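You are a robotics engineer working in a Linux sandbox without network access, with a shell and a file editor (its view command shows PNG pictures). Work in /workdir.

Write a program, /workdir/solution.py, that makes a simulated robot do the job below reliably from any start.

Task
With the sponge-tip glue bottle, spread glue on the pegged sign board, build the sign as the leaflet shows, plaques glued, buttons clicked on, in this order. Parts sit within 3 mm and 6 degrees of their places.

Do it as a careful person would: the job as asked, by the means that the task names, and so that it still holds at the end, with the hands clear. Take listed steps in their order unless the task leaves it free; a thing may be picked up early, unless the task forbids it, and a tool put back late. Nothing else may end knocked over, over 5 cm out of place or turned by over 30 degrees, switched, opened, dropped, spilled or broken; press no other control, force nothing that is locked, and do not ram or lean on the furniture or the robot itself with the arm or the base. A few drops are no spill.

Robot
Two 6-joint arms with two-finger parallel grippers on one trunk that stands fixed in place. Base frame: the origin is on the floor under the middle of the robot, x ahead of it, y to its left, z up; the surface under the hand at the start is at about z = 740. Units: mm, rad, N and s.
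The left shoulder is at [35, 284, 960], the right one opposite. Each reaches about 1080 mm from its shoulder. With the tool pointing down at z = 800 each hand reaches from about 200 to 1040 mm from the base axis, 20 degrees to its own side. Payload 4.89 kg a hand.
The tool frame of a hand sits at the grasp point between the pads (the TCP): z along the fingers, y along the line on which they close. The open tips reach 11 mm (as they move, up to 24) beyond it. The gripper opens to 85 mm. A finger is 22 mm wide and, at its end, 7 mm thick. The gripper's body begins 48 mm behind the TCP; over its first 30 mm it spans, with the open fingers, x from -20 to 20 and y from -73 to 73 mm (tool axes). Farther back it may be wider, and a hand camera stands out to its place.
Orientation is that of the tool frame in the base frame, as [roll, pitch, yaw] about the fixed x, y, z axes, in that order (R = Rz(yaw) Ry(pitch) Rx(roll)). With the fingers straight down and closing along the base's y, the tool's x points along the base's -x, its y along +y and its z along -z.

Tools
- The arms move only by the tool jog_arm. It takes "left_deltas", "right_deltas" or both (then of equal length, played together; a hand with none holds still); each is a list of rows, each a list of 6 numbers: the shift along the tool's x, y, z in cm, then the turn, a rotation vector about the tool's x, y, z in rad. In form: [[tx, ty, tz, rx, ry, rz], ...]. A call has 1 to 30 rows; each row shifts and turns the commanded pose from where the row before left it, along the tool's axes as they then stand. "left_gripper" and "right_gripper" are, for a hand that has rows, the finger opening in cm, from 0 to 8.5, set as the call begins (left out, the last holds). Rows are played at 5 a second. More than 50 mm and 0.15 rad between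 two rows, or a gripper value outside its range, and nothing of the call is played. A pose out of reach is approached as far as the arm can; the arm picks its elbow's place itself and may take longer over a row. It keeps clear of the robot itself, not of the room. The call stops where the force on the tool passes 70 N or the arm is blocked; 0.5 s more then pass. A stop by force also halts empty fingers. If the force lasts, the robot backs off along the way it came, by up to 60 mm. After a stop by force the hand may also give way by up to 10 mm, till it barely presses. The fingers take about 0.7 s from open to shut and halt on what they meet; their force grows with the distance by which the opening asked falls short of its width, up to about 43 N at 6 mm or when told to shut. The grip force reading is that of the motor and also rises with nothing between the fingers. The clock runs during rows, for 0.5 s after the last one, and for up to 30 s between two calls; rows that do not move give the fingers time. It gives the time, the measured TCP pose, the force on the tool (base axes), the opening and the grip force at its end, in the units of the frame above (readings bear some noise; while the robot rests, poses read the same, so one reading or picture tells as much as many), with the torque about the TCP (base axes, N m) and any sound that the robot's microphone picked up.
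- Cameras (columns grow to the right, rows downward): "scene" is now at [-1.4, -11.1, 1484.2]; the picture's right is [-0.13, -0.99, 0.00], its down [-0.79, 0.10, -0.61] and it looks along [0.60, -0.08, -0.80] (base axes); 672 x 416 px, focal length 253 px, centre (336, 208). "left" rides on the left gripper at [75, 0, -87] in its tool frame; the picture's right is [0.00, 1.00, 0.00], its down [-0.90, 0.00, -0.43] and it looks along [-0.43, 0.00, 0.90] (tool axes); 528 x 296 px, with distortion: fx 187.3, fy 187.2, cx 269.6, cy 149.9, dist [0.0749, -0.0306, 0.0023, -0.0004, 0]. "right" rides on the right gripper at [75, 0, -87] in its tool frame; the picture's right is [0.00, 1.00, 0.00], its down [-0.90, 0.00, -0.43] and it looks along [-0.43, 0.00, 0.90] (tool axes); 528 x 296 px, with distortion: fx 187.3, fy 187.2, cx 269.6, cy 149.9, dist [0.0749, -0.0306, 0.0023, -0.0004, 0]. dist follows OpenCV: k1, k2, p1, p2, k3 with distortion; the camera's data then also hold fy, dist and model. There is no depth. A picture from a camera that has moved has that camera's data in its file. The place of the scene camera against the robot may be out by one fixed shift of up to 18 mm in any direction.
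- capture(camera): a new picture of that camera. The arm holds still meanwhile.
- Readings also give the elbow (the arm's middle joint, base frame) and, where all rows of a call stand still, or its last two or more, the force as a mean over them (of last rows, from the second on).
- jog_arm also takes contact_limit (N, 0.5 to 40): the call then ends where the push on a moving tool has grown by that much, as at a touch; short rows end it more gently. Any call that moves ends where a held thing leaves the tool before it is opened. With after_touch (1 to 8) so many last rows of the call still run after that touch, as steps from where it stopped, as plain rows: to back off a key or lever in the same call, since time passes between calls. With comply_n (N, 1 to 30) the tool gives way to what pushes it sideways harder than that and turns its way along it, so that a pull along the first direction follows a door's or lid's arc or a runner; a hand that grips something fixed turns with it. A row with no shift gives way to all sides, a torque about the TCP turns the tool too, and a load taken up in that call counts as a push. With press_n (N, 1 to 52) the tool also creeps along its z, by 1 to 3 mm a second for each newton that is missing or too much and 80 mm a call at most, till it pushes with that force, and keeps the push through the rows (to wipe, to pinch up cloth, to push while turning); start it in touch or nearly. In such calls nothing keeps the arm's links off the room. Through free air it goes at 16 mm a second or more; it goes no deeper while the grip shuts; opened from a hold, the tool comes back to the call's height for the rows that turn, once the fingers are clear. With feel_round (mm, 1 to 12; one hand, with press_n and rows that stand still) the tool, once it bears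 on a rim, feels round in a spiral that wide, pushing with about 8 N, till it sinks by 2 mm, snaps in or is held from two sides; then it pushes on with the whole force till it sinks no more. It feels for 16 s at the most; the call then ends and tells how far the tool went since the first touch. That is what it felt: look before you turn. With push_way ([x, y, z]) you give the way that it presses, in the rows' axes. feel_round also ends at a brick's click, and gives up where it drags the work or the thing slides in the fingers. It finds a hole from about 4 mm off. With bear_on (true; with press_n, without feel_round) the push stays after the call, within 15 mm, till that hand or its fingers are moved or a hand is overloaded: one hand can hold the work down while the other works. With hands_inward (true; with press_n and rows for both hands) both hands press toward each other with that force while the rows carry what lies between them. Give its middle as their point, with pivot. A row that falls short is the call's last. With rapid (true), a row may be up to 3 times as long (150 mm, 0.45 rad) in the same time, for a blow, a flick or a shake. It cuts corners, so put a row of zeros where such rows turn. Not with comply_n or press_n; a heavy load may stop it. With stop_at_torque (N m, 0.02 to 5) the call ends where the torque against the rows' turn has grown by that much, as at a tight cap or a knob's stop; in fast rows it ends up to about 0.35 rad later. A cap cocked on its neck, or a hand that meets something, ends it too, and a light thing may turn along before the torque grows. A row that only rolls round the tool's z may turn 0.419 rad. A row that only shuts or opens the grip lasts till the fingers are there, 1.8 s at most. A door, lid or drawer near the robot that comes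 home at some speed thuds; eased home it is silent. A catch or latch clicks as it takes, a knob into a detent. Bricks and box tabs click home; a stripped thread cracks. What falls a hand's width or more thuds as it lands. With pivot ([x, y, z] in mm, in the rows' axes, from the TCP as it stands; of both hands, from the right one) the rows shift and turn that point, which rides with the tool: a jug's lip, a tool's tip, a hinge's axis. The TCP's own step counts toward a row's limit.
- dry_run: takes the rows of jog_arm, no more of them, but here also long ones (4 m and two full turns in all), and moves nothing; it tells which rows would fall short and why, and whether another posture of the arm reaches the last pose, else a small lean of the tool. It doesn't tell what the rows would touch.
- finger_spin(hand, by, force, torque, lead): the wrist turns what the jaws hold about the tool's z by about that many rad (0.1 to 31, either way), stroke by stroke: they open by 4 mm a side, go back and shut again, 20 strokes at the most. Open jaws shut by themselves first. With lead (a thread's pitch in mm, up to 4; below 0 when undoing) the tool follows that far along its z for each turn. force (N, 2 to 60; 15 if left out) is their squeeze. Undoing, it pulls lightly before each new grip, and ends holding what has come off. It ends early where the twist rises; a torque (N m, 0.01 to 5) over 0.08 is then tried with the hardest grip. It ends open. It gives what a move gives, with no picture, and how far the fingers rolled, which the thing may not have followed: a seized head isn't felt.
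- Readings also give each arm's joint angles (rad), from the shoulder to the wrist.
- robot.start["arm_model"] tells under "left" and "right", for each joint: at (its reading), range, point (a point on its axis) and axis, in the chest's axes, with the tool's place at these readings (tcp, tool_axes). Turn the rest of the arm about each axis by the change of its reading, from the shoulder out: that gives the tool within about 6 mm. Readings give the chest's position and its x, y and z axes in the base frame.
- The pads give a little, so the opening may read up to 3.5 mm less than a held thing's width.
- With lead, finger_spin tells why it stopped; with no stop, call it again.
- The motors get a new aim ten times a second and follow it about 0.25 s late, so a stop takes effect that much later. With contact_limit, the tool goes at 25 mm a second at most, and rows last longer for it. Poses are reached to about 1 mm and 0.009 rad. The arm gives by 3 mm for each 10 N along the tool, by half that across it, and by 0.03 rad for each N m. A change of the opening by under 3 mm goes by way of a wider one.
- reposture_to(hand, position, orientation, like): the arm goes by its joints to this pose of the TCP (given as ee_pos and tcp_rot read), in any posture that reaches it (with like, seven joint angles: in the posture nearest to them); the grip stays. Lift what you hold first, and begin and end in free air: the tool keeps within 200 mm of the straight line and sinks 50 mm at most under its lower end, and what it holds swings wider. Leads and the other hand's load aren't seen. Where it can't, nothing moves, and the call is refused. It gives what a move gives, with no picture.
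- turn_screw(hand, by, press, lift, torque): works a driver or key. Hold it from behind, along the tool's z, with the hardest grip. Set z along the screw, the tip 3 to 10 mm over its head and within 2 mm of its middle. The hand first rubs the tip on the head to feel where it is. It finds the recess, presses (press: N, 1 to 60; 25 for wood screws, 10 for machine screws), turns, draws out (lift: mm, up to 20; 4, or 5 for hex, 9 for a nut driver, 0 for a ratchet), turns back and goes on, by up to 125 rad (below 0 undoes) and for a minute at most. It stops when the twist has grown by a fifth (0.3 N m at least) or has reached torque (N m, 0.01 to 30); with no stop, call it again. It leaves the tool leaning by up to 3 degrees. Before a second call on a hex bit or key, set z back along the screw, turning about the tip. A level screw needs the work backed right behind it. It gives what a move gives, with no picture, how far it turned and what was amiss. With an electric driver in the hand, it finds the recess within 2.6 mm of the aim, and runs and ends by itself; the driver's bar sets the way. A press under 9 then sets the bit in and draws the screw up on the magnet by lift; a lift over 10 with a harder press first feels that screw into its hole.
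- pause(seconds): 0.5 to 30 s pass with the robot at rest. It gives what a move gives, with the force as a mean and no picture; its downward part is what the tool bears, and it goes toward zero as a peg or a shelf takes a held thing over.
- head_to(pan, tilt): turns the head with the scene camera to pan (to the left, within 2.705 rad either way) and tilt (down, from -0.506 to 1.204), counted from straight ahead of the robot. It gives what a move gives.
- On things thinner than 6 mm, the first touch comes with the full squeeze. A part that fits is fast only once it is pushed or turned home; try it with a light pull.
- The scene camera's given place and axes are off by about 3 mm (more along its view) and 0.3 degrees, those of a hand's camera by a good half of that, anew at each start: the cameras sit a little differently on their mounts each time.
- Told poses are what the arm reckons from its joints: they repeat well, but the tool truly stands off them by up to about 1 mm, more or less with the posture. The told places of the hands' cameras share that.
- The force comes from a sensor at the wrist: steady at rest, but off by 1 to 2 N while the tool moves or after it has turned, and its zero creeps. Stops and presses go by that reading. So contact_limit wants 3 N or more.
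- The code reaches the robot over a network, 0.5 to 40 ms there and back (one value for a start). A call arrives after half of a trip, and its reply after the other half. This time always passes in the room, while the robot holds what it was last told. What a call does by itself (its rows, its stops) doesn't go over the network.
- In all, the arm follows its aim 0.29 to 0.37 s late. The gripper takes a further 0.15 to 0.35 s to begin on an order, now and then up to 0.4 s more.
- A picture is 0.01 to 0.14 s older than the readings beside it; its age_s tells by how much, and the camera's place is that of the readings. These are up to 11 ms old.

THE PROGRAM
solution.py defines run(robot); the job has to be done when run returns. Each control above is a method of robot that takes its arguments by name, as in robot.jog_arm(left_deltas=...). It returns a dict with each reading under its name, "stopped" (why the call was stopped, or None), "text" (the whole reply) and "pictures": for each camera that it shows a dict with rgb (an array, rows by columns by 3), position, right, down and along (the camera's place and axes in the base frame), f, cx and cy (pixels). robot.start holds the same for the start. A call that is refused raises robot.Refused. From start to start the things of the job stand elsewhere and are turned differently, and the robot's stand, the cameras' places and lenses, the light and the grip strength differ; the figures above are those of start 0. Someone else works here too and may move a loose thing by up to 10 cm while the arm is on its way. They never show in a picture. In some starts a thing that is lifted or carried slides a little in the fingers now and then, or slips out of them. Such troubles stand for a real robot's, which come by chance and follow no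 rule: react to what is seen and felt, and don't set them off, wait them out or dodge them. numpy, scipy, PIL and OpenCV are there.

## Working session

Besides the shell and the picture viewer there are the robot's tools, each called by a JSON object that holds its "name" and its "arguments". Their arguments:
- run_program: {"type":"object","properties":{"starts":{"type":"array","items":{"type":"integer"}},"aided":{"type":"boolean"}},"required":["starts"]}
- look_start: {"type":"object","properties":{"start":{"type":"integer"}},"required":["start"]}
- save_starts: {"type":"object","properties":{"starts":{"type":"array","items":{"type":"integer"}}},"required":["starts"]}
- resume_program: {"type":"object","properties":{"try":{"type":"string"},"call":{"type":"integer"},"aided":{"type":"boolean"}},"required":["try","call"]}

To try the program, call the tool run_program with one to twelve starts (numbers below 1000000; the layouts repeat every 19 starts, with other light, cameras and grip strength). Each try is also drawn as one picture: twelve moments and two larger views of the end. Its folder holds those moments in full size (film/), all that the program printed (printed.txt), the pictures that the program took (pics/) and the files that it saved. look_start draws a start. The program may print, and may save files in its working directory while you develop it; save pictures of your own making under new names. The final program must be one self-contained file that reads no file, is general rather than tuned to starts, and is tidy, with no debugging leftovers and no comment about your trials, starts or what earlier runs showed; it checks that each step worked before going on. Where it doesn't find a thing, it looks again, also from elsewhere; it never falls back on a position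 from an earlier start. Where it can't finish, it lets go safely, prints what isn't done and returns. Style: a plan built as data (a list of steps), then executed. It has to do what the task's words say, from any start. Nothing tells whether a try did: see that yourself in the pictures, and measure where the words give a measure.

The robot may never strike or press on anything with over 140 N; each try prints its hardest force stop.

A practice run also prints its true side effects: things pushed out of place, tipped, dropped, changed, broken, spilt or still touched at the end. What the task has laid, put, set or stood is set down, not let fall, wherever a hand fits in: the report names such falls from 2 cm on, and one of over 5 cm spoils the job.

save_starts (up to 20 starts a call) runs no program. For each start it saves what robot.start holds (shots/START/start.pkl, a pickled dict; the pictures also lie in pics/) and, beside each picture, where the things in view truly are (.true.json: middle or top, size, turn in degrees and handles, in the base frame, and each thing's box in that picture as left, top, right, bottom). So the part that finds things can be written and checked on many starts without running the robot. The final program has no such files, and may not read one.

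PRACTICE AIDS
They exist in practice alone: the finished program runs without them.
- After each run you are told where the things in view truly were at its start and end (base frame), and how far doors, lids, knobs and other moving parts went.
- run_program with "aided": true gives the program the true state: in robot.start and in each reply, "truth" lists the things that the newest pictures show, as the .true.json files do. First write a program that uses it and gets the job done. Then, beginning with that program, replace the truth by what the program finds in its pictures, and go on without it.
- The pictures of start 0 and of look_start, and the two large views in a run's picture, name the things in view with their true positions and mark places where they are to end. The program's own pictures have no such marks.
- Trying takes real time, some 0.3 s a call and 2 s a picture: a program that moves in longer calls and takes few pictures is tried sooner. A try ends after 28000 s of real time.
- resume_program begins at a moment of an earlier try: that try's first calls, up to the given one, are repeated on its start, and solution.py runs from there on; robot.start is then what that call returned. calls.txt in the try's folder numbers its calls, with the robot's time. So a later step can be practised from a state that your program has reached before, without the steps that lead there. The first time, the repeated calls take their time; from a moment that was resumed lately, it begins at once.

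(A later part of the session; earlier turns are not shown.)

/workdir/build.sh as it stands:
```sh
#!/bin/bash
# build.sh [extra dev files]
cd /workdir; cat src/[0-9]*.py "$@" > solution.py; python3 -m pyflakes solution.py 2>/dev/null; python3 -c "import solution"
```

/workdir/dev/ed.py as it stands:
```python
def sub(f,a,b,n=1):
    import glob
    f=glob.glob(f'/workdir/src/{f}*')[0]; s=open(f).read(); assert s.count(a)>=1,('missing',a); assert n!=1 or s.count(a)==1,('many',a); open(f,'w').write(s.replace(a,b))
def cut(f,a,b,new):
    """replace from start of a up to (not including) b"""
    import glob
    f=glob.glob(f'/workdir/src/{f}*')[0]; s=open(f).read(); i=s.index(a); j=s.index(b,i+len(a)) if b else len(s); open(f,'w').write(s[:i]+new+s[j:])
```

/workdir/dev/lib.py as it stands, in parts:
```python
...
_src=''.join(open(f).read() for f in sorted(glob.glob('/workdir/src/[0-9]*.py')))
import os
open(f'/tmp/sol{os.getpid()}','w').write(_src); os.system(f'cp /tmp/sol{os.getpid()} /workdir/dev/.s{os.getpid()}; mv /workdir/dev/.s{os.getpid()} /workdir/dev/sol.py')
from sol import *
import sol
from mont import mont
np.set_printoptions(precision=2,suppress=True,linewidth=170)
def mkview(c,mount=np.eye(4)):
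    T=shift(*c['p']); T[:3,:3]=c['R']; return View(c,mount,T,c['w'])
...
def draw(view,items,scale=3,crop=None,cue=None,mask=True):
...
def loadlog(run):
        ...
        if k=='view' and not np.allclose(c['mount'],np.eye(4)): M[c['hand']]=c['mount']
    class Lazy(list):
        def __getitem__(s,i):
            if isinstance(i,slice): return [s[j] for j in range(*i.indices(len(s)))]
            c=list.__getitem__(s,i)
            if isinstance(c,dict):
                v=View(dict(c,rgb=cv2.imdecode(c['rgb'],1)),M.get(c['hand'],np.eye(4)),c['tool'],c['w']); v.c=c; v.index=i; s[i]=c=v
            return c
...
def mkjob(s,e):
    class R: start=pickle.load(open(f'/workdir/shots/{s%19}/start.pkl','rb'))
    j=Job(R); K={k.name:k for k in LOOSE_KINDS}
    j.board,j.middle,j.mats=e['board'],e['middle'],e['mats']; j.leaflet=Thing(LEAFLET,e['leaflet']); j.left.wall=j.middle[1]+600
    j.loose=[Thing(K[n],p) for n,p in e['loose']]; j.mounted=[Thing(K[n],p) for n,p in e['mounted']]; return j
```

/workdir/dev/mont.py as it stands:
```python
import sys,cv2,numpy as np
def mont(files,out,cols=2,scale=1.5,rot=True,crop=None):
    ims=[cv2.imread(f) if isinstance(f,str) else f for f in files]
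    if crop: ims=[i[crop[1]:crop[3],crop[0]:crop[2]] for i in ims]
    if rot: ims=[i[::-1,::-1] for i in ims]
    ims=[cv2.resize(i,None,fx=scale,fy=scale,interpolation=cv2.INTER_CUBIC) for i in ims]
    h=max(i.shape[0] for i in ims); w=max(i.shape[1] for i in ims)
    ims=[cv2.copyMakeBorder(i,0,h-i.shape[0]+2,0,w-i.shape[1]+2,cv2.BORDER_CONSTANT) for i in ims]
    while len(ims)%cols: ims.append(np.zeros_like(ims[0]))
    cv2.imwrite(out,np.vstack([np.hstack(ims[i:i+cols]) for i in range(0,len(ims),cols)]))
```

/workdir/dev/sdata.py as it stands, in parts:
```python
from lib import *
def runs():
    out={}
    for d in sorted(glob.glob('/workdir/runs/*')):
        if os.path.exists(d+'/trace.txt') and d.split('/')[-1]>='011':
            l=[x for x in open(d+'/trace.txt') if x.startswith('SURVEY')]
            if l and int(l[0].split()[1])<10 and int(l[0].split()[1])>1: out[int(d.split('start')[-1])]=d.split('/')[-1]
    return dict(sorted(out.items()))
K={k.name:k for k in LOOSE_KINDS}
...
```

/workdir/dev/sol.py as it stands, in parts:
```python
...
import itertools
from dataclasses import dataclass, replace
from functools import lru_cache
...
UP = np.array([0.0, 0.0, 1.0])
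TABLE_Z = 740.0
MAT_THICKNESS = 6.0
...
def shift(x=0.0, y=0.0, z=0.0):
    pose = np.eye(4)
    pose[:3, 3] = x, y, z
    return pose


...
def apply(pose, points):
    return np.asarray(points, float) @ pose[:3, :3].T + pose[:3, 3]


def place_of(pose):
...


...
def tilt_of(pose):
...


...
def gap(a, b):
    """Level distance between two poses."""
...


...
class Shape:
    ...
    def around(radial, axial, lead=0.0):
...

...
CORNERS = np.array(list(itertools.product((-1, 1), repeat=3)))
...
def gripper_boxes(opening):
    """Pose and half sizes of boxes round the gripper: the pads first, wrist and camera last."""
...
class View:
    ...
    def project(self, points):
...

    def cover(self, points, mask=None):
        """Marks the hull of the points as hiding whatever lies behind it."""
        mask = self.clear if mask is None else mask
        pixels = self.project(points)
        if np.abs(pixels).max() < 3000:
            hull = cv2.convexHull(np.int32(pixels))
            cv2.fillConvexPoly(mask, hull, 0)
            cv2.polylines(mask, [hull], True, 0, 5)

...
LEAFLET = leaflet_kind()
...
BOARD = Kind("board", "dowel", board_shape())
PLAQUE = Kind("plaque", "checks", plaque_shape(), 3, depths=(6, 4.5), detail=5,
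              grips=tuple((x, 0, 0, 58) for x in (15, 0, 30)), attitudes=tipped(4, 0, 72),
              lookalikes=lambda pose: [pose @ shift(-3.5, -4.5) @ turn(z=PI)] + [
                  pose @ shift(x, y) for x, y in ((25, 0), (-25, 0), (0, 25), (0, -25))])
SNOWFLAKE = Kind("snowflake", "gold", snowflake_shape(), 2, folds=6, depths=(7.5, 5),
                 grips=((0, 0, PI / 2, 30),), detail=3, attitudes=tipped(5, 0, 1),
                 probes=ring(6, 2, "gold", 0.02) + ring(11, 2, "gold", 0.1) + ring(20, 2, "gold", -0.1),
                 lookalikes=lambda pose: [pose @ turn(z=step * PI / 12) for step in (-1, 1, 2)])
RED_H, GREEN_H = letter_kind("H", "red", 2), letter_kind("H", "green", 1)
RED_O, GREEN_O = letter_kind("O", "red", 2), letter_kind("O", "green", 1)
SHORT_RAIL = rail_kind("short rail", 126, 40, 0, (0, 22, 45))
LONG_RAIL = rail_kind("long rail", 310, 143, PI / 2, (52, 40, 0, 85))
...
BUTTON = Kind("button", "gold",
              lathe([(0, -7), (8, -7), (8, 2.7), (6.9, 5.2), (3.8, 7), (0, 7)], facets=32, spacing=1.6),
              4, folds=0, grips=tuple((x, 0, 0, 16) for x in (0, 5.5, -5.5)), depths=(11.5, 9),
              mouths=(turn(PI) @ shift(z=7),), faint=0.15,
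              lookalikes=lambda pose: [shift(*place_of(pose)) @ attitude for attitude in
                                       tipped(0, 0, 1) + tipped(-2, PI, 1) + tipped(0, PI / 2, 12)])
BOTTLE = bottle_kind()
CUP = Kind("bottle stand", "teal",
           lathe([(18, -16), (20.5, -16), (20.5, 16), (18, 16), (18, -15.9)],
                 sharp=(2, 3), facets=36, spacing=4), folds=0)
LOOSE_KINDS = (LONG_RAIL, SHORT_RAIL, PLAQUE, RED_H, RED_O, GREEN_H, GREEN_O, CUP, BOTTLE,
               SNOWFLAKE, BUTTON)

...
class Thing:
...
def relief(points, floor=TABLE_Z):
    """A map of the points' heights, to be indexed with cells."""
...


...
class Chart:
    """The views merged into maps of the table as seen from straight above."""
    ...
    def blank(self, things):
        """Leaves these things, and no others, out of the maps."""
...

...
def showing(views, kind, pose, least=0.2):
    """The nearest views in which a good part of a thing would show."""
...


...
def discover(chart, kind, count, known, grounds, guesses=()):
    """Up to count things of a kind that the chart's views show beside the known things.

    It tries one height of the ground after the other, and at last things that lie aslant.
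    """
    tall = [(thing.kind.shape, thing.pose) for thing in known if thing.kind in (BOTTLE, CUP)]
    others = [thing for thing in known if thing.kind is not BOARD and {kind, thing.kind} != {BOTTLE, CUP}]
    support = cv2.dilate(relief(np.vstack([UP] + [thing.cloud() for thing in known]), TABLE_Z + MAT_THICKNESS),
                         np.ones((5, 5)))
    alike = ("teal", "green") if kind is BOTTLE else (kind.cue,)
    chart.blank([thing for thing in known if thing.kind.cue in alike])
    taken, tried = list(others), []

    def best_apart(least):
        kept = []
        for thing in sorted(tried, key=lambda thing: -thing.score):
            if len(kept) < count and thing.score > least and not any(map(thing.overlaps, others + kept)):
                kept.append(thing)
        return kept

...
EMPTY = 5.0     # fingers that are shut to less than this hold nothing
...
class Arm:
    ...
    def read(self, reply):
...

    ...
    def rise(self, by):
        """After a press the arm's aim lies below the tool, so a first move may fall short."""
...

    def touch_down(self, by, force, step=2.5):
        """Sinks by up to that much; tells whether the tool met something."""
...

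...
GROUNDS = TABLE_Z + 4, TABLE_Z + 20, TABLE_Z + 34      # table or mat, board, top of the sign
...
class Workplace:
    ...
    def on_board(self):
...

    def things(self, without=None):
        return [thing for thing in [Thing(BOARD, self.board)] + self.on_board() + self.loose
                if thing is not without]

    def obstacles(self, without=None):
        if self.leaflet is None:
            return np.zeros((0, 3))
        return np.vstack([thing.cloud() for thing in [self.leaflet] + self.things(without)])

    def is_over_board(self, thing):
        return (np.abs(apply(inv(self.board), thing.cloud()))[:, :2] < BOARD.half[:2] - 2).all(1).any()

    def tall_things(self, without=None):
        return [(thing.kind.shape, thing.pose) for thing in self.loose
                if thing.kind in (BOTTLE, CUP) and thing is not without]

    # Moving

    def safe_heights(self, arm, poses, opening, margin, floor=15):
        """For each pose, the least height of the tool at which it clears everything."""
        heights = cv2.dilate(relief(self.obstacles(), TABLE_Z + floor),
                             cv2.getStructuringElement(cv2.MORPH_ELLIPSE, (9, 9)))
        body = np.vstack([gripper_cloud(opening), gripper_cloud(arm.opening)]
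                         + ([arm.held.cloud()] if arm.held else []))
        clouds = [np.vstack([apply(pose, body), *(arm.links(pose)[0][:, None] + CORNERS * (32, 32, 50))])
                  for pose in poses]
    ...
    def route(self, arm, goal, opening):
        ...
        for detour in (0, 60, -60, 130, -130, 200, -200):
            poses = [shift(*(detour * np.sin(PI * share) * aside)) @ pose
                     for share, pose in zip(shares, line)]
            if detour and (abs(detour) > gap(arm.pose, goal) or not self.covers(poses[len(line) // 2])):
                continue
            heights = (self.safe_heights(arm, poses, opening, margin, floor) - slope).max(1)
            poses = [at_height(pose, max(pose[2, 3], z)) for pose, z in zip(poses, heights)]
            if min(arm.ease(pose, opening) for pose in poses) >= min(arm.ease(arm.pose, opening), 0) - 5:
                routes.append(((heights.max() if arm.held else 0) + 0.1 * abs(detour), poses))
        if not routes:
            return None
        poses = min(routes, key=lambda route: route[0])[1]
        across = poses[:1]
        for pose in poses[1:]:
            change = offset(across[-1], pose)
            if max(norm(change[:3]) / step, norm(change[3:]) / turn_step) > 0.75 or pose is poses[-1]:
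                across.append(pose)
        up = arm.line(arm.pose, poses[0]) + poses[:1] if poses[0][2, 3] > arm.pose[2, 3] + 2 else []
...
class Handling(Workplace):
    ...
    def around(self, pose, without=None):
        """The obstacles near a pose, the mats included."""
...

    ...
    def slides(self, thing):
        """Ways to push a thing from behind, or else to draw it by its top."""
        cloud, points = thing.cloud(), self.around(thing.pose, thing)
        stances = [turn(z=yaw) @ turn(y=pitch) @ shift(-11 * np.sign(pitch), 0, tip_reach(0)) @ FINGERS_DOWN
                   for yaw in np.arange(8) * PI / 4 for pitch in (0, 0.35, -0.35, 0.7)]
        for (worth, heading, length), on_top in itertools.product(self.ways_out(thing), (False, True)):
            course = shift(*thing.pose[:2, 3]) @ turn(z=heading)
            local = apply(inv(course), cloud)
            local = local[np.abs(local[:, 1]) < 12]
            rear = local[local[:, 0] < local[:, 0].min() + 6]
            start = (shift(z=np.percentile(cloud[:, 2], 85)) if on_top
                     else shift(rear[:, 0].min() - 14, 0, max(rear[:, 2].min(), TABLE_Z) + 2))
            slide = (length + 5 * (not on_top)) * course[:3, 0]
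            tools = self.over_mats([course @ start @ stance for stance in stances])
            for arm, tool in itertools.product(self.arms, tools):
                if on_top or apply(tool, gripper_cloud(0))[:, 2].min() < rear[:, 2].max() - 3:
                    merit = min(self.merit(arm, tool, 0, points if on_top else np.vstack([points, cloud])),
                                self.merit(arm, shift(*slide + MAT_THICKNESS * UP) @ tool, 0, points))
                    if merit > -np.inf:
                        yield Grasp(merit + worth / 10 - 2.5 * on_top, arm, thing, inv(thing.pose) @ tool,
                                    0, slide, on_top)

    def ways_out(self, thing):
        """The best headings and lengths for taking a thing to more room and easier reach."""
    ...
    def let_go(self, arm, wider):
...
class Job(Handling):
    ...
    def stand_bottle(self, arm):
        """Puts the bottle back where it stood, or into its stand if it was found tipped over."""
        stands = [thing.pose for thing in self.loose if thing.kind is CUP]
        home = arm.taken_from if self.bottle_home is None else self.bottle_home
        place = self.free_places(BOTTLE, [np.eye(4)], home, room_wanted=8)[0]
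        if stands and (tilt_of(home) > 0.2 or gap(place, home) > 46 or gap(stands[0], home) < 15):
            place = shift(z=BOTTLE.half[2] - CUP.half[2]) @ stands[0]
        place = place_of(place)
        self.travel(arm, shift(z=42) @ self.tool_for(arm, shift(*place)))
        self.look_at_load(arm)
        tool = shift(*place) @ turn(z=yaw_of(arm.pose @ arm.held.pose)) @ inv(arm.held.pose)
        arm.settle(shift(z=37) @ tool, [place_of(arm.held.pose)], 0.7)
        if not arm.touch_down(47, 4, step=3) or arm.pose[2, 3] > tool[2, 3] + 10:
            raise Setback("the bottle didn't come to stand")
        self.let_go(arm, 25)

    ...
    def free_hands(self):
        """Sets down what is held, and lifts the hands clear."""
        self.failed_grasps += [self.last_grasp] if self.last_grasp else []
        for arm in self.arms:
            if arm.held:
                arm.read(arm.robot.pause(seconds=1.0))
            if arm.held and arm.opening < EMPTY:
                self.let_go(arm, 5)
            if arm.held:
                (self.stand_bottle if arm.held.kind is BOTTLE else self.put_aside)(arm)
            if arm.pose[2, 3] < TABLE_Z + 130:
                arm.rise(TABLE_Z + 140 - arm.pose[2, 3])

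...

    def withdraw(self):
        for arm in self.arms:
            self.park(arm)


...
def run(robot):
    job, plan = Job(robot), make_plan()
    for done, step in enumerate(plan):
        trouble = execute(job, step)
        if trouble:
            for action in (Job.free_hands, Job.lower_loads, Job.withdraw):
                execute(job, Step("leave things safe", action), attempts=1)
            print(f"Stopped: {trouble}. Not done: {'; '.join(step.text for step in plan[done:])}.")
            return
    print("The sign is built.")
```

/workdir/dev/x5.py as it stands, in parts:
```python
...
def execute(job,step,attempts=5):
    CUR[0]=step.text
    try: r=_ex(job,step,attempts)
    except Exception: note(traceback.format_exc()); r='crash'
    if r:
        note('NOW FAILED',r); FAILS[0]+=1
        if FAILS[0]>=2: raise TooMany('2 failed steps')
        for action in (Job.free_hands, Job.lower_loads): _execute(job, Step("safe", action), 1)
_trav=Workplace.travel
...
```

View /workdir/v/a.png

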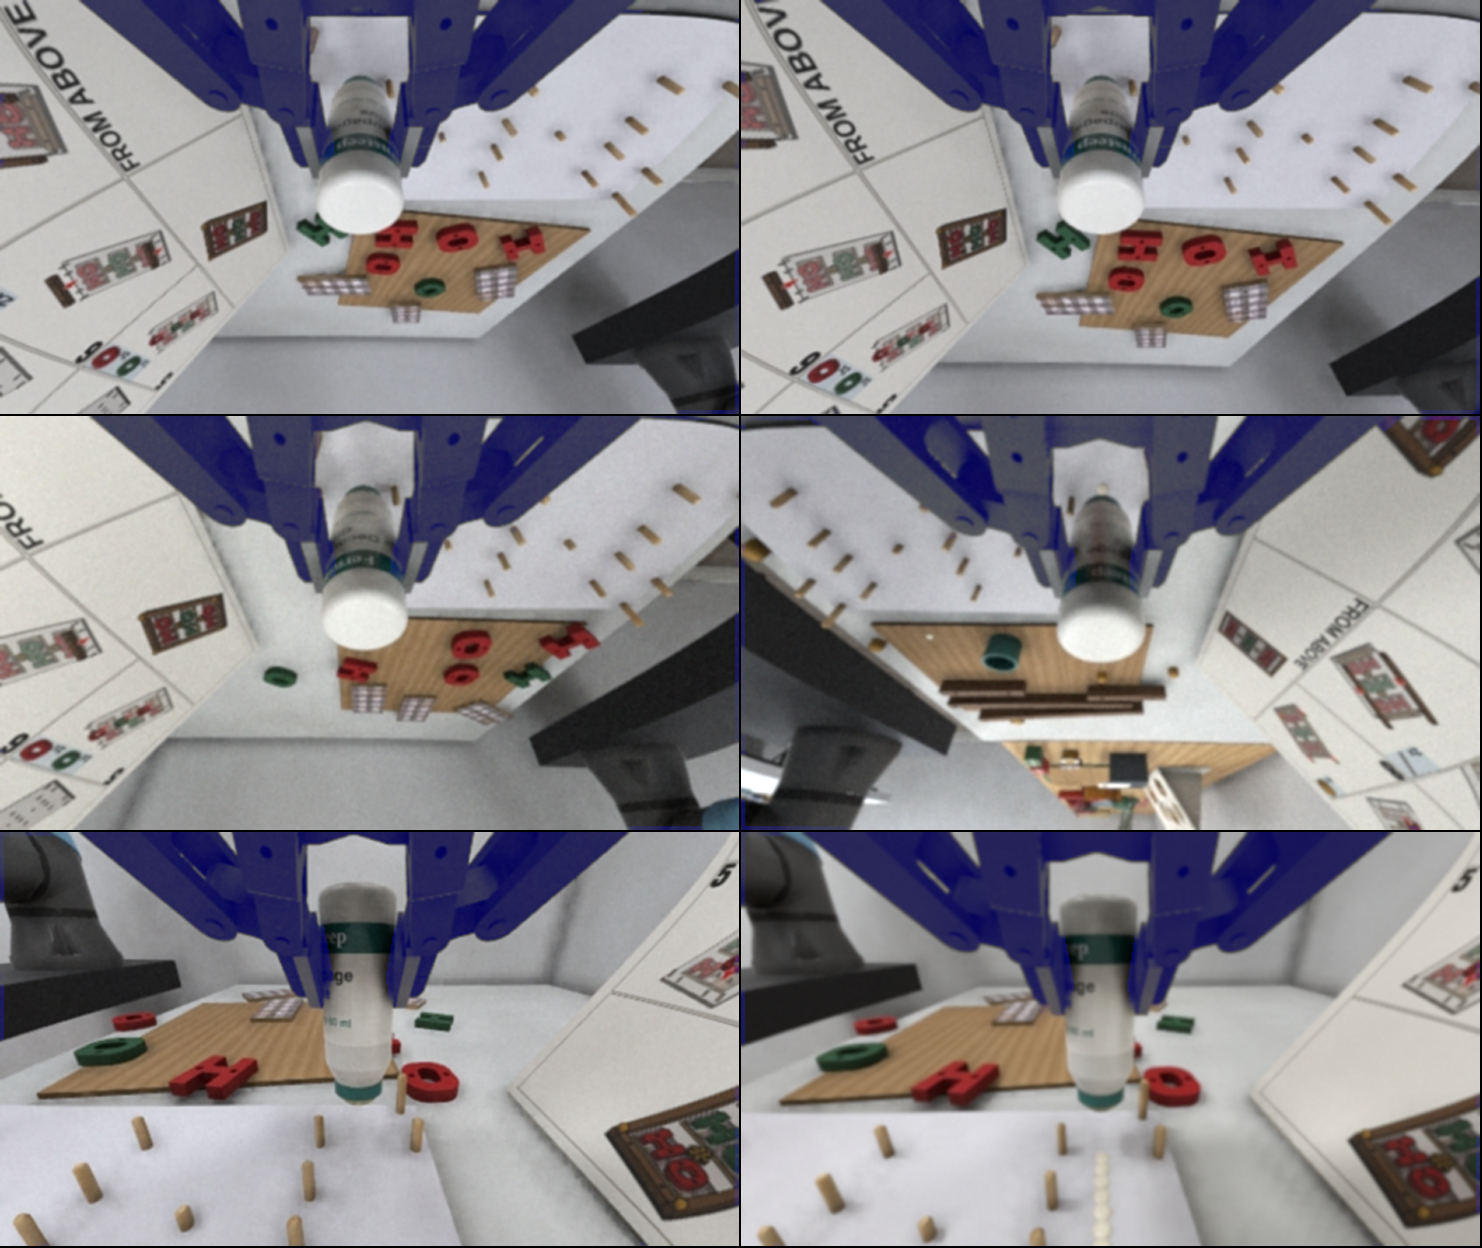

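```bash
cd /workdir && cat > /tmp/a.py <<'E'
from lib import *
ims=[]
def near(V,lo,hi,p):
    return min(range(lo,hi),key=lambda i:norm(list.__getitem__(V,i)['position'][:2]-p[:2]) if isinstance(list.__getitem__(V,i),dict) else norm(place_of(V[i].camera)[:2]-p[:2]))
for r,lo,hi in (('026_start102',229,264),('026_start169',127,163),('026_start169',525,561),('026_start105',175,192),('026_start105',310,330),('026_start109',190,208)):
    V,L=loadlog(r)
    S=[e for k,e in L if k=='survey' and e['views'][0]<hi][-1]
    i=near(V,lo,hi,place_of(S['board']) if '109' not in r else np.array([437,-160]))
    K={k.name:k for k in LOOSE_KINDS}
    print(r,i,[(n,np.rint(place_of(inv(S['board'])@p)),round(np.degrees(tilt_of(p)))) for n,p in S['loose'] if n in('button','snowflake','short rail')])
    ims.append(draw(V[i],[(BUTTON.shape,S['board'] if '109' not in r else shift(437,-160,700))]+[(K[n].shape,p) for n,p in S['loose'] if n in('button','snowflake','short rail')],2.4,crop=(520,660),mask=False))
mont(ims,'v/a.png',3,1)
E
./py /tmp/a.py
```

```text
026_start102 229 []
026_start169 138 [('short rail', array([276., 157.,   2.]), 1), ('short rail', array([259., -68.,   2.]), 2), ('button', array([230., 117.,  -0.]), 3), ('button', array([  12., -182.,   -9.]), 90), ('button', array([ 157., -169.,   -9.]), 90), ('button', array([224., 225.,  -8.]), 89)]
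026_start169 526 [('button', array([ 154., -168.,   -9.]), 89)]
026_start105 183 [('button', array([123.,  76.,  -2.]), 1), ('button', array([-35., 131.,  10.]), 89), ('button', array([251., 157.,  -2.]), 87), ('button', array([227., 193.,  -7.]), 1)]
026_start105 325 [('button', array([  -6., -145.,   26.]), 5), ('button', array([-35., 132.,   8.]), 170), ('button', array([227., 134.,  -0.]), 2), ('button', array([199., 167.,  -8.]), 89)]
026_start109 192 [('short rail', array([302.,  57.,   1.]), 0), ('short rail', array([-70., 327.,  -0.]), 1), ('button', array([144.,  71.,  -1.]), 0), ('button', array([ 140., -199.,   -9.]), 90), ('button', array([129., 192., -10.]), 89), ('button', array([369.,  83.,  -0.]), 1)]
```

View /workdir/v/a.png

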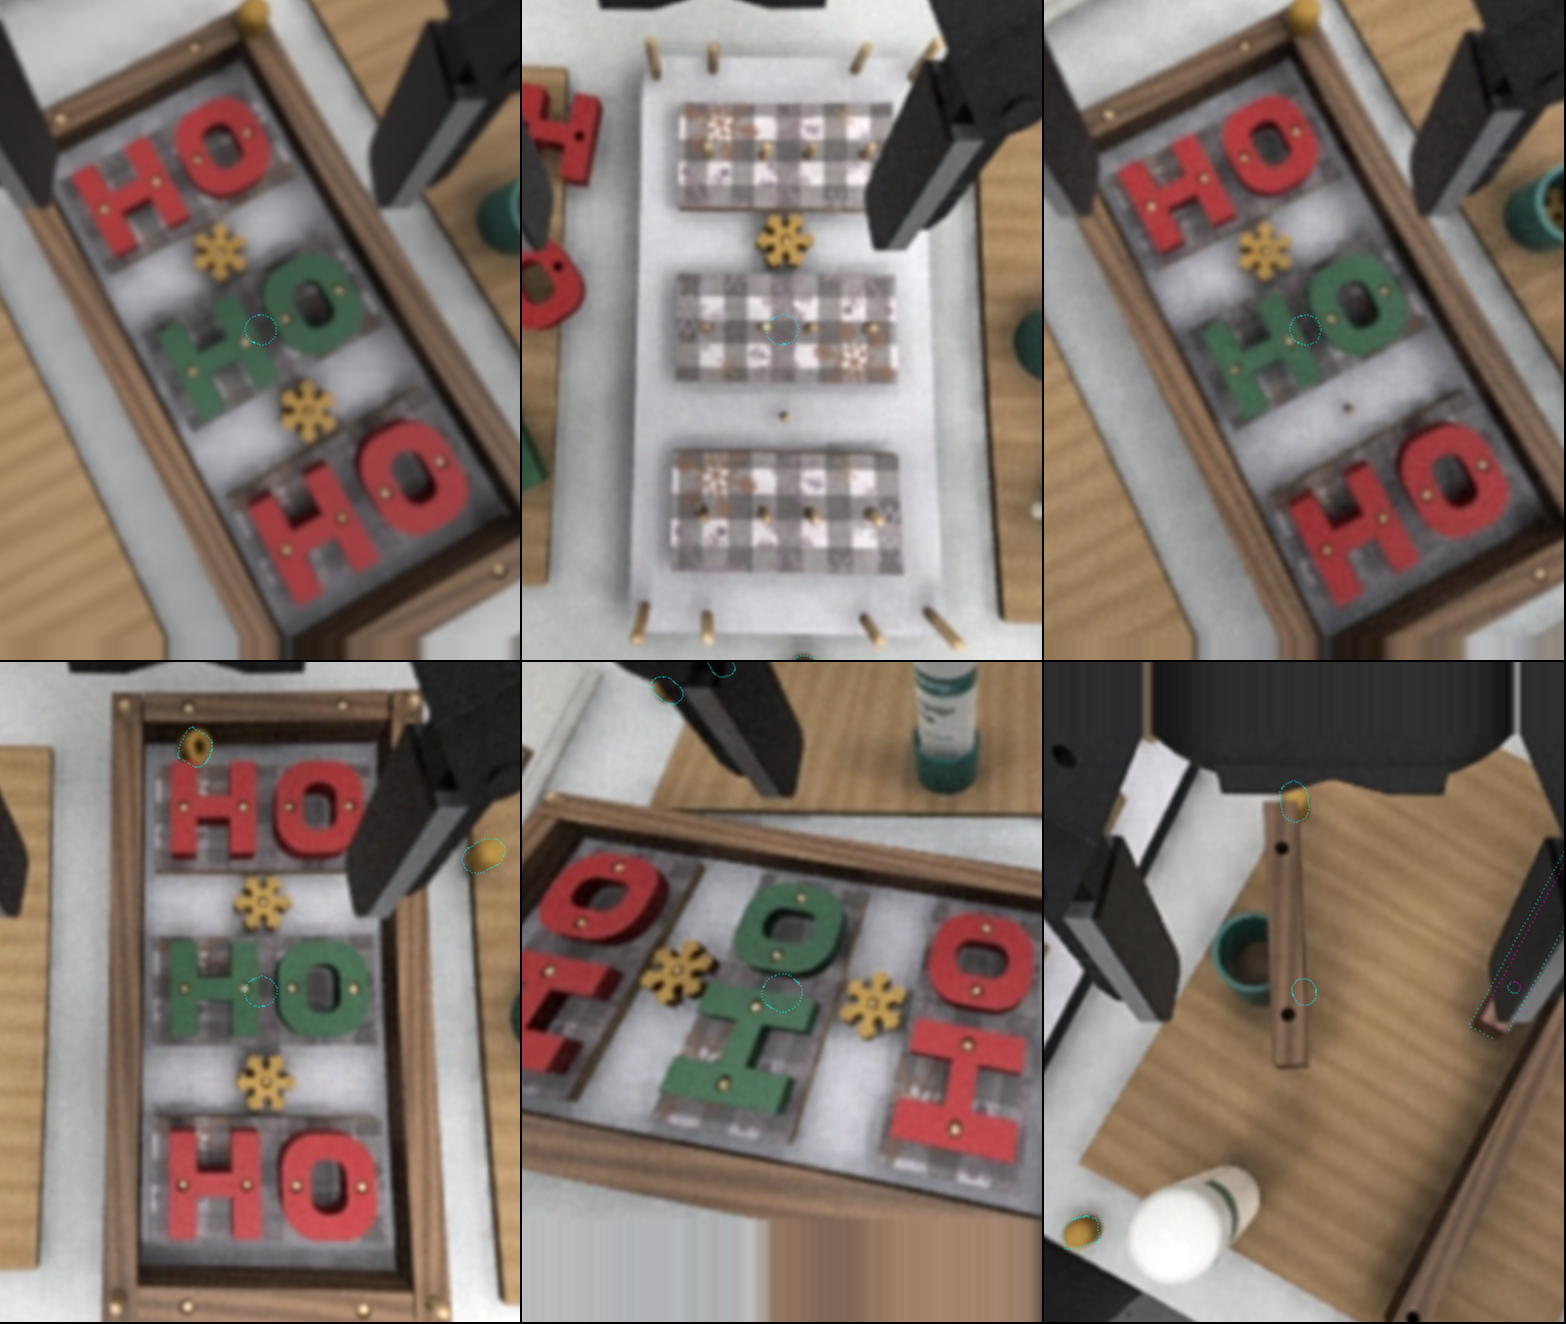

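```bash
cd /workdir && awk '/^STEP/{p=index($0,"button")>0} p' runs/026_start102/trace.txt | grep -v "^   \." | cut -c1-260 | head -48; for r in 105 111 117; do grep -B3 -A1 "has left the fingers" runs/026_start$r/trace.txt | sed 's/err \[[^]]*\]//' | cut -c1-200; echo; done
```

```text
STEP put on button 1 of 4
 choose left [460.27  62.69 746.53] merit 7.30 hold [ 0.    0.   19.75] w 16 tilt 0.88 room 4.38
 refit button [189, 190] True [0.96 1.04 1.   0.51 1.   0.51 1.14] col 1.00 moved [  0.15   0.19   0.47 -15.21  -1.89  -0.08] z 747.00 tilt 2.52 0.00
 choose left [460.42  62.88 747.  ] merit 7.29 hold [ 0.    0.   19.75] w 16 tilt 0.00 room 4.20
 refit button [189, 190, 191] True [0.93 0.97 0.91 0.48 0.91 0.48 1.07] col 1.00 moved [ -0.04   0.24  -0.34 -54.27  -2.71  -0.  ] z 746.66 tilt 3.11 3.11
 load button 192 [0.73 0.83] change [ 0.11 -0.44  0.5   1.89 -3.44  0.01] loose [ 0.11 -0.44  0.5   1.89 -3.44  0.01]
 board 192 0.75 0.41 [ 0.17 -0.58  3.78]
 board 193 0.76 0.44 [ 0.18  0.31 -0.17]
 seat button [0.92 0.91] by touch [-0.02 -0.35 -2.67]
STEP put on button 2 of 4
 choose right [ 395.59 -487.55  745.71] merit 1.71 hold [-18.6   -0.     5.26] w 15.69 tilt 0.00 room 53.75
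 refit button [194, 195] True [0.95 1.02 0.99 0.38 0.99 0.38 1.05] col 1.00 moved [   -0.06     1.35     1.29 -1214.4  -1189.03  1230.93] z 747.00 tilt 1.93 0.00
 choose right [ 395.54 -486.2   747.  ] merit 8.10 hold [ 0.    0.   19.75] w 16 tilt 0.00 room 35.05
 refit button [194, 195, 196] True [0.9  0.94 1.   0.3  1.   0.3  1.15] col 1.00 moved [  -0.49   -0.07   -0.2   -62.83 -131.38    0.26] z 746.80 tilt 8.34 8.34
NOW DROP 1 [ -71.79 -142.3    49.57]
SETBACK dropped view 196 [1.   0.3  1.15] ['execute', 'execute', 'mount', 'thread', '_trav2']
SURVEY 197 215 board [542.17 -40.76 753.7 ] leaf [ 771.41 -158.95  736.32] 0.70 bottle stand 0.57; glue bottle 0.40 [ 640. -488.  788.] t1; button 0.74 [738.  59. 746.] t89; button 0.74 [582.  65. 747.] t1; button 0.40 [736.  59. 758.] t87 N 21
 choose left [581.52  65.46 746.67] merit 7.25 hold [-0.   -5.5  19.75] w 16 tilt 1.14 room 7.16
 refit button [215, 216] True [0.98 1.03 1.   0.62 1.   0.62 1.15] col 1.00 moved [ -0.23   0.28   0.33  -9.74 -17.43  -0.34] z 747.00 tilt 2.30 0.00
 choose left [581.29  65.74 747.  ] merit 7.26 hold [-0.   -5.5  19.75] w 16 tilt 0.00 room 6.89
 refit button [215, 216, 217] True [0.88 0.95 0.81 0.43 0.81 0.43 0.96] col 1.00 moved [  0.1    0.06  -0.21 -52.31  14.83   0.33] z 746.78 tilt 3.12 3.12
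 load button 218 [0.59 0.75] change [ -0.48  -0.44   0.67 -31.63 -18.21  -0.03] loose [ -0.48  -0.44   0.67 -31.63 -18.21  -0.03]
 board 218 0.67 0.20 [-0.22  0.6  -0.56]
 board 219 0.70 0.27 [-0.11  0.09 -0.33]
 seat button [0.99 0.8 ] by touch [ 0.15 -0.93 -2.4 ]
STEP put on button 3 of 4
 choose left [736.23  58.84 758.07] merit 0.90 hold [-20.68  -0.     6.04] w 15.69 tilt 0.00 room 20.10
 refit button [220, 221] True [0.99 1.02 1.   0.54 1.   0.54 1.12] col 1.00 moved [    1.66     0.28   -11.72  1118.54 -1223.51 -1161.99] z 746.35 tilt 3.17 3.17
 choose left [737.89  59.12 746.35] merit 3.39 hold [ 0.    0.   19.75] w 16 tilt 3.17 room 0.29
 refit button [220, 221, 222] True [1.   0.99 1.   0.48 1.   0.48 1.15] col 1.00 moved [ -0.1    0.16   0.28   4.11 -36.94   1.02] z 746.64 tilt 4.08 4.08
 load button 223 [0.8  1.01] change [ -1.26   0.19   1.4   -2.32 -19.86   0.08] loose [ -1.26   0.19   1.4   -2.32 -19.86   0.08]
 board 223 0.70 0.21 [-0.18 -0.93  1.4 ]
 board 224 0.70 0.23 [-0.01  0.08  0.94]
 seat button [0.72 0.88] by touch [ 1.17 -0.46 -3.89]
STEP put on button 4 of 4
 choose right [737.94  58.51 745.64] merit 1.70 hold [-18.47  -0.     5.48] w 15.69 tilt 0.00 room 16.72
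 refit button [225, 226] False [0. 0. 0. 0. 0. 0.] col 1.00 moved [ 0.  0.  0. -0. -0. -0.] z 745.64 tilt 88.51 88.51
 DO find_again
SETBACK the button has gone view 228 [0. 0. 0.] ['fetch', 'take', 'pick_up', 'find_again']
SURVEY 229 247 board [541.81 -40.58 753.7 ] leaf [ 771.41 -158.95  736.32] 0.70 bottle stand 0.61; glue bottle 0.59 [ 640. -488.  789.] t1 N 20
SURVEY 247 265 board [541.92 -40.51 753.7 ] leaf [ 771.41 -158.95  736.32] 0.70 bottle stand 0.53; glue bottle 0.46 [ 640. -488.  788.] t0 N 20
SETBACK no button is in sight view 264 [0.08 0.05 0.08] ['execute', 'execute', 'mount', 'threaded', 'all_of']
SURVEY 265 283 board [542.02 -40.47 753.7 ] leaf [ 771.41 -158.95  736.32] 0.70 bottle stand 0.56; glue bottle 0.43 [ 640. -488.  788.] t1 N 20
SURVEY 283 301 board [541.77 -40.49 753.7 ] leaf [ 771.41 -158.95  736.32] 0.70 bottle stand 0.63; glue bottle 0.60 [ 640. -488.  789.] t1 N 20
SETBACK no button is in sight view 300 [0.12 0.05 0.06] ['execute', 'execute', 'mount', 'threaded', 'all_of']
SURVEY 301 319 board [541.86 -40.54 753.7 ] leaf [ 771.41 -158.95  736.32] 0.70 bottle stand 0.54; glue bottle 0.46 [ 640. -488.  789.] t0 N 20
SURVEY 319 337 board [542.   -40.46 753.7 ] leaf [ 771.41 -158.95  736.32] 0.70 bottle stand 0.56; glue bottle 0.42 [ 640. -488.  789.] t1 N 20
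SETBACK no button is in sight view 336 [0.04 0.07 0.06] ['execute', 'execute', 'mount', 'threaded', 'all_of']
   . 964.50 r 4 {'contact_limit': 6} None at [ 544.52 -403.84  783.67]  F [-0.3, 0.6, 0.5] w 30.40  
   . 966.10 r 1 {} 0 at [ 544.62 -403.84  783.77]  F [-0.4, 0.1, 0.8] w 16.00  
   . 967.40 r 2 {} None at [ 544.32 -404.04  794.07]  F [-0.2, -0.1, -0.9] w 16.00  
SETBACK the long rail has left the fingers view 143 [0.55 0.76 0.58] ['travel', 'move', 'follow', '_play2', 'play']
   . 970.20 r 14 {'rapid': True} None at [ 540.82 -179.24  905.77]  F [-0.2, -0.3, 0.4] w 0.00 stopped in row 10 (right hand): the held thing left the tool 

   . 735.40 l 6 {'contact_limit': 6} None at [835.   516.67 762.84]  F [-0.1, -0.3, 0.3] w 66.80  
   . 737.50 l 1 {} 0 at [835.1  516.67 763.14]  F [0.7, -0.2, -0.1] w 58.00  
   . 738.80 l 2 {} None at [835.2  516.67 772.74]  F [-0.3, -0.8, -1.0] w 58.00  
SETBACK the plaque has left the fingers view 123 [0.74 0.87 0.74] ['travel', 'move', 'follow', '_play2', 'play']
   . 741.30 l 17 {'rapid': True} None at [727.2  315.17 803.14]  F [0.9, 1.8, -1.4] w 0.00 stopped in row 9 (left hand): the held thing left the tool 

   . 613.80 l 4 {'contact_limit': 6} None at [424.24 100.41 770.98]  F [-0.7, 0.0, 0.0] w 62.30  
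   . 616.60 l 1 {} 0 at [424.34 100.41 771.08]  F [-0.4, 0.0, -0.1] w 47.90  
   . 617.80 l 2 {} None at [424.54 100.51 781.18]  F [-0.5, -0.1, -0.8] w 47.90  
SETBACK the red H has left the fingers view 102 [0.88 0.81 0.89] ['travel', 'move', 'follow', '_play2', 'play']
   . 620.50 l 11 {'rapid': True} None at [583.34 -23.29 814.68]  F [0.0, -0.1, -1.5] w 0.00 stopped in row 10 (left hand): the held thing left the tool 
--
   . 1185.30 r 4 {'contact_limit': 6} None at [ 434.57 -449.8   782.38]  F [0.3, 0.4, 0.4] w 29.70  
   . 1186.90 r 1 {} 0 at [ 434.57 -449.7   782.38]  F [-0.2, 0.2, 0.2] w 16.10  
   . 1188.20 r 2 {} None at [ 434.27 -449.7   791.88]  F [0.3, 0.1, -0.7] w 16.10  
SETBACK the long rail has left the fingers view 189 [0.67 0.71 0.67] ['thread', '_trav2', 'follow', '_play2', 'play']
   . 1189.80 r 3 {'rapid': True} None at [ 434.97 -405.6   822.38]  F [0.0, -0.1, -0.2] w 0.00  
```

```bash
cd /workdir && cp -r src dev/src_v6 && cat dev/seval.py && python3 - <<'E'
import sys; sys.path.insert(0,'dev')
from ed import *
cut('50','''    tall = [(thing.kind.shape, thing.pose) for thing in known''','''    taken, tried''','''    alike = ("teal", "green") if kind is BOTTLE else (kind.cue, LEAFLET.cue)
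    chart.blank([thing for thing in known if thing.kind.cue in alike])
    known = [thing for thing in known if thing.kind is not LEAFLET]
    tall = [(thing.kind.shape, thing.pose) for thing in known if thing.kind in (BOTTLE, CUP)]
    others = [thing for thing in known if thing.kind is not BOARD and {kind, thing.kind} != {BOTTLE, CUP}]
    support = relief(np.vstack([UP] + [thing.cloud() for thing in known]), TABLE_Z + MAT_THICKNESS)
    support = cv2.dilate(support, np.ones((5, 5)))
''')
sub('70','''        return [thing for thing in [Thing(BOARD, self.board)] + self.on_board() + self.loose
''','''        return [thing for thing in [self.leaflet, Thing(BOARD, self.board)] + self.on_board() + self.loose
''')
sub('70','[self.leaflet] + self.things(without)','self.things(without)')
sub('70','''                routes.append(((heights.max() if arm.held else 0) + 0.1 * abs(detour), poses))
''','''                over_stand = any(gap(pose, stand) < 55 for pose in poses for stand in self.stands())
                risk = heights.max() + 18 * over_stand if arm.held else 0
                routes.append((risk + 0.1 * abs(detour), poses))
''')
sub('70','''    # Moving
''','''    def stands(self):
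        return [thing.pose for thing in self.loose if thing.kind is CUP]

    # Moving
''')
sub('90','''        stands = [thing.pose for thing in self.loose if thing.kind is CUP]
''','''        stands = self.stands()
''')
sub('80','''itertools.product(self.ways_out(thing), (False, True)):''','''itertools.product(self.ways_out(thing), manners):''')
sub('80','''        """Ways to push a thing from behind, or else to draw it by its top."""
        cloud, points = thing.cloud(), self.around(thing.pose, thing)
''','''        """Ways to push a thing from behind or, where the board won't come along, to draw it by its top."""
        cloud, points = thing.cloud(), self.around(thing.pose, thing)
        manners = (False,) if self.is_over_board(thing) else (False, True)
''')
cut('90','''            if arm.held and arm.opening < EMPTY:''','''    def withdraw(''','''            if arm.held and arm.opening > EMPTY:
                with suppress(Setback):
                    (self.stand_bottle if arm.held.kind is BOTTLE else self.put_aside)(arm)
            if arm.held:
                self.lower_load(arm)
            if arm.pose[2, 3] < TABLE_Z + 130:
                arm.rise(TABLE_Z + 140 - arm.pose[2, 3])

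    def lower_load(self, arm):
        """Sets down, right where it is, a load that found no better place and hasn't been lost."""
        if arm.opening > EMPTY:
            arm.touch_down(arm.pose[2, 3] - TABLE_Z, 4)
        self.let_go(arm, 8)

''')
sub('90','(Job.free_hands, Job.lower_loads, Job.withdraw)','(Job.free_hands, Job.withdraw)')
sub('00','from dataclasses','from contextlib import suppress\nfrom dataclasses')
E
sed -i 's/(Job.free_hands, Job.lower_loads)/(Job.free_hands,)/' dev/x5.py; ./build.sh
```

```text
from sdata import *
from multiprocessing import Pool
def one(a):
    run,n=a; s=int(run.split('start')[1]); V,L=loadlog(run); S=[e for k,e in L if k=='survey']; e=dict(S[n]); e.setdefault('mats',np.zeros((0,3)))
    j=mkjob(s,e); old=j.loose; j.loose=[]
    for p in j.mounted: j.sign+=p.kind.shape.placed(p.pose)
    vs=V[e['views'][0]:e['views'][1]]; t0=time.time()
    j.take_stock(Chart(vs,j.middle-(260,600),j.middle+(340,600)),True); dt=time.time()-t0
    T={(t['name'],*t['centre']):t for v in vs for t in v.c['truth'] or ()}.values(); out=[]
    al=j.loose+j.on_board()
    for t in T:
        if t['name'] not in NAMES: continue
        c=[x for x in al if x.kind.name==NAMES[t['name']]]; x=min(c,key=lambda x:norm(place_of(x.pose)-t['centre']),default=None)
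        d=norm(place_of(x.pose)-t['centre']) if x else 999; tl=np.degrees(tilt_of(x.pose)) if x else 0; f=lambda a:min(a,180-a)
        if d>4.5 or abs(f(tl)-f(t['tilt']))>12: out.append(f"{NAMES[t['name']]} d{d:.0f} t{t['tilt']}/{tl:.0f} s{x.score if x else 0:.2f}")
    b=' '.join(f"{x.kind.name[:2]}{x.score:.2f}t{np.degrees(tilt_of(x.pose)):.0f}"+('' if any(o.kind is x.kind and gap(o.pose,x.pose)<6 for o in old) else f'NEW{np.rint(place_of(x.pose))}') for x in j.loose if x.kind in (SNOWFLAKE,BUTTON,BOTTLE) and (x.score<.5 or not any(o.kind is x.kind and gap(o.pose,x.pose)<6 for o in old)))
    return f"{run}#{n} {dt:.0f}s N{len(al)} {'; '.join(out)} | {b}"
if __name__=='__main__':
    if sys.argv[1]=='first': A=[(r,0) for r in runs().values()]
    else: A=[(x.split('#')[0],int(x.split('#')[1])) for x in sys.argv[1:]]
    with Pool(2) as p:
        for r in p.imap(one,A): print(r,flush=True)
```

```bash
cd /workdir && time ./py dev/seval.py $(for d in runs/024* runs/026* runs/022*; do [ -f $d/log.pkl ] && echo -n "${d#runs/}#0 "; done) $(for n in 4 5 6 7; do echo -n "026_start109#$n "; done) 2>&1 | cut -c1-200
```

```text
024_start100#0 36s N21 glue bottle d5 t0/1 s0.53; red H d5 t0/1 s0.78 | sn0.49t4
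024_start101#0 28s N21  | sn0.50t16
024_start104#0 30s N21 snowflake d7 t17/12 s0.52 | sn0.45t14
024_start108#0 19s N21  | 
024_start110#0 20s N21  | 
024_start112#0 27s N21  | sn0.46t20
024_start114#0 28s N21  | sn0.47t23 sn0.42t1
024_start118#0 23s N21  | 
024_start127#0 20s N21  | 
024_start131#0 23s N21  | 
024_start133#0 23s N21  | 
024_start150#0 19s N21  | 
026_start102#0 32s N21  | gl0.46t0
026_start103#0 25s N21  | 
026_start105#0 25s N21  | 
026_start106#0 35s N21  | sn0.48t4
026_start107#0 22s N21  | 
026_start109#0 21s N21 green H d5 t7/6 s0.76 | 
026_start111#0 37s N21  | 
026_start115#0 26s N21  | 
026_start116#0 34s N21  | 
026_start117#0 26s N21 red H d7 t0/3 s0.67; green O d5 t12/10 s0.62 | bu0.94t0NEW[ 684. -153.  752.] bu0.67t22NEW[ 666. -105.  765.]
026_start169#0 32s N21  | sn0.48t2 sn0.44t20
022_start41#0 27s N21  | 
022_start44#0 25s N21  | sn0.42t84
022_start48#0 33s N21  | 
022_start49#0 26s N21  | 
022_start52#0 20s N21  | 
022_start53#0 23s N21  | 
022_start54#0 22s N21  | 
022_start57#0 29s N21  | sn0.48t23 sn0.42t2
022_start66#0 33s N21  | gl0.45t1 sn0.48t12 sn0.44t20
022_start69#0 21s N21  | 
022_start74#0 30s N21  | 
022_start93#0 27s N21  | 
026_start109#4 14s N21 short rail d141 t0/0 s0.61 | 
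026_start109#5 22s N20 glue bottle d5 t0/4 s0.34; short rail d247 t0/0 s1.00 | gl0.34t4
026_start109#6 15s N21 short rail d247 t0/0 s1.00 | 
026_start109#7 16s N21 short rail d247 t0/0 s1.00 | 
real	8m35.382s
user	16m23.653s
sys	0m6.740s
```

```bash
cd /workdir && python3 - <<'E'
s=open('dev/lib.py').read()
s=s.replace("    class Lazy(list):","""    import os
    T=open(d+'/trace.txt').read().split('\\n') if os.path.exists(d+'/trace.txt') else []
    B={l.split()[1]:np.array(l[l.index('[')+1:l.index(']')].split(),float) for l in T if l.startswith(' bias')}
    for k,c in L:
        if k=='view' and np.allclose(c['mount'],np.eye(4)): c['position']=c['position']+B.get(c['hand'],np.zeros(3))
    class Lazy(list):""")
open('dev/lib.py','w').write(s)
E
./py dev/seval.py 026_start117#0 024_start104#0; cat > /tmp/a.py <<'E'
from lib import *
V,L=loadlog('026_start109'); S=[e for k,e in L if k=='survey']
ims=[]
for n in (4,6):
    e=S[n]; j=mkjob(109,e); j.loose=[t for t in j.loose if t.kind is LONG_RAIL]
    vs=V[e['views'][0]:e['views'][1]]; ch=Chart(vs,j.middle-(260,600),j.middle+(340,600))
    _id=sol.identify
    def idf(views,kind,pose,*a,**k):
        r=_id(views,kind,pose,*a,**k)
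        if r.belief>.3: print('  ',np.rint(place_of(pose)),np.rint(place_of(r.pose)),round(np.degrees(tilt_of(r.pose))),round(r.belief,2))
        return r
    sol.identify=idf
    f=discover(ch,SHORT_RAIL,2-sum(p.kind is SHORT_RAIL for p in j.mounted),j.things(),GROUNDS); sol.identify=_id
    print(n,[(place_of(t.pose),t.score) for t in f])
    for t in f: ims.append(draw(showing(vs,SHORT_RAIL,t.pose)[0],[(SHORT_RAIL.shape,t.pose)],2.4,crop=(500,500)))
mont(ims,'v/a.png',3,1)
E
./py /tmp/a.py
```

```text
026_start117#0 20s N21  | 
024_start104#0 29s N21  | gl0.50t0 sn0.50t14
   [ 518. -272.  754.] [ 517. -272.  755.] 0 0.61
   [742. 120. 754.] [764. 120. 753.] 4 0.35
   [728.  74. 754.] [753.  61. 754.] 1 0.34
   [ 436. -158.  770.] [ 436. -158.  784.] 2 0.54
   [ 516. -276.  770.] [ 517. -272.  755.] 0 0.62
   [ 524. -276.  770.] [ 517. -272.  755.] 0 0.62
   [ 436. -158.  784.] [ 436. -158.  786.] 0 0.75
   [ 514. -280.  784.] [ 517. -272.  756.] 0 0.61
   [ 414. -172.  784.] [ 436. -158.  786.] 0 0.75
   [764. 120. 753.] [765. 117. 752.] 21 0.37
   [764. 120. 753.] [731. 121. 762.] 32 0.31
   [764. 120. 753.] [757. 120. 759.] 14 0.36
   [764. 120. 753.] [763. 122. 757.] 11 0.38
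   [764. 120. 753.] [787. 118. 755.] 21 0.42
   [764. 120. 753.] [785. 115. 764.] 27 0.31
   [764. 120. 753.] [793. 124. 755.] 108 0.39
   [764. 120. 753.] [768. 110. 728.] 75 0.4
   [764. 120. 753.] [751. 117. 757.] 76 0.4
   [764. 120. 753.] [780. 127. 754.] 9 0.33
   [764. 120. 753.] [765. 117. 753.] 90 0.36
4 [(array([ 517.16, -271.78,  755.08]), np.float64(0.6133503054093978)), (array([764.22, 119.58, 752.95]), np.float64(0.34973438237832416))]
   [ 438. -158.  770.] [ 437. -158.  786.] 0 0.73
   [ 424. -166.  770.] [ 437. -158.  786.] 0 0.76
   [ 460. -144.  770.] [ 436. -158.  785.] 1 0.58
   [ 436. -158.  784.] [ 437. -158.  786.] 0 0.76
   [ 458. -144.  784.] [ 436. -158.  785.] 0 0.7
   [ 412. -172.  784.] [ 437. -158.  786.] 0 0.76
   [701.  69. 758.] [703.  64. 756.] 106 0.34
   [701.  69. 758.] [707.  59. 761.] 74 0.32
   [701.  69. 758.] [711.  97. 824.] 80 0.37
   [701.  69. 758.] [722.  61. 810.] 72 0.59
6 [(array([722.15,  61.18, 810.32]), np.float64(0.5070821045589995))]
```

```bash
cd /workdir && python3 - <<'E'
import sys; sys.path.insert(0,'dev')
from ed import *
sub('30','''        if np.abs(pixels).max() < 3000:
''','''        pixels = pixels[np.abs(pixels).max(1) < 3000]
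        if len(pixels) > 2:
''')
sub('40','''(LONG_RAIL, SHORT_RAIL, PLAQUE, RED_H, RED_O, GREEN_H, GREEN_O, CUP, BOTTLE,
               SNOWFLAKE, BUTTON)''','''(PLAQUE, RED_H, RED_O, GREEN_H, GREEN_O, CUP, LONG_RAIL, SHORT_RAIL, BOTTLE,
               SNOWFLAKE, BUTTON)''')
E
cat > /tmp/b.py <<'E'
from lib import *
V,L=loadlog('026_start109'); e=[e for k,e in L if k=='survey'][4]; j=mkjob(109,e)
print([ (w,max(np.abs(V[30].project(apply(V[30].c['tool']@p,CORNERS*h))).max() for p,h in gripper_boxes(w)[:-2]).round()) for w in (0,16,48,85)])
ims=[]
for v in V[e['views'][0]:e['views'][1]][::2]:
    v.cover(j.leaflet.cloud()); im=np.uint8(np.clip(v.image[:,:,::-1]*185,0,255)); im[v.clear<.5,2]//=2; ims.append(im)
mont(ims,'v/a.png',3,.8)
E
./py /tmp/a.py | grep "^[46]"; ./py /tmp/b.py
```

```text
4 [(array([ 517.16, -271.78,  755.08]), np.float64(0.6133503054093978)), (array([ 436.19, -155.87,  759.  ]), np.float64(0.3421006025278202))]
6 []
[(0, np.float64(9520.0)), (16, np.float64(9520.0)), (48, np.float64(9520.0)), (85, np.float64(9520.0))]
```

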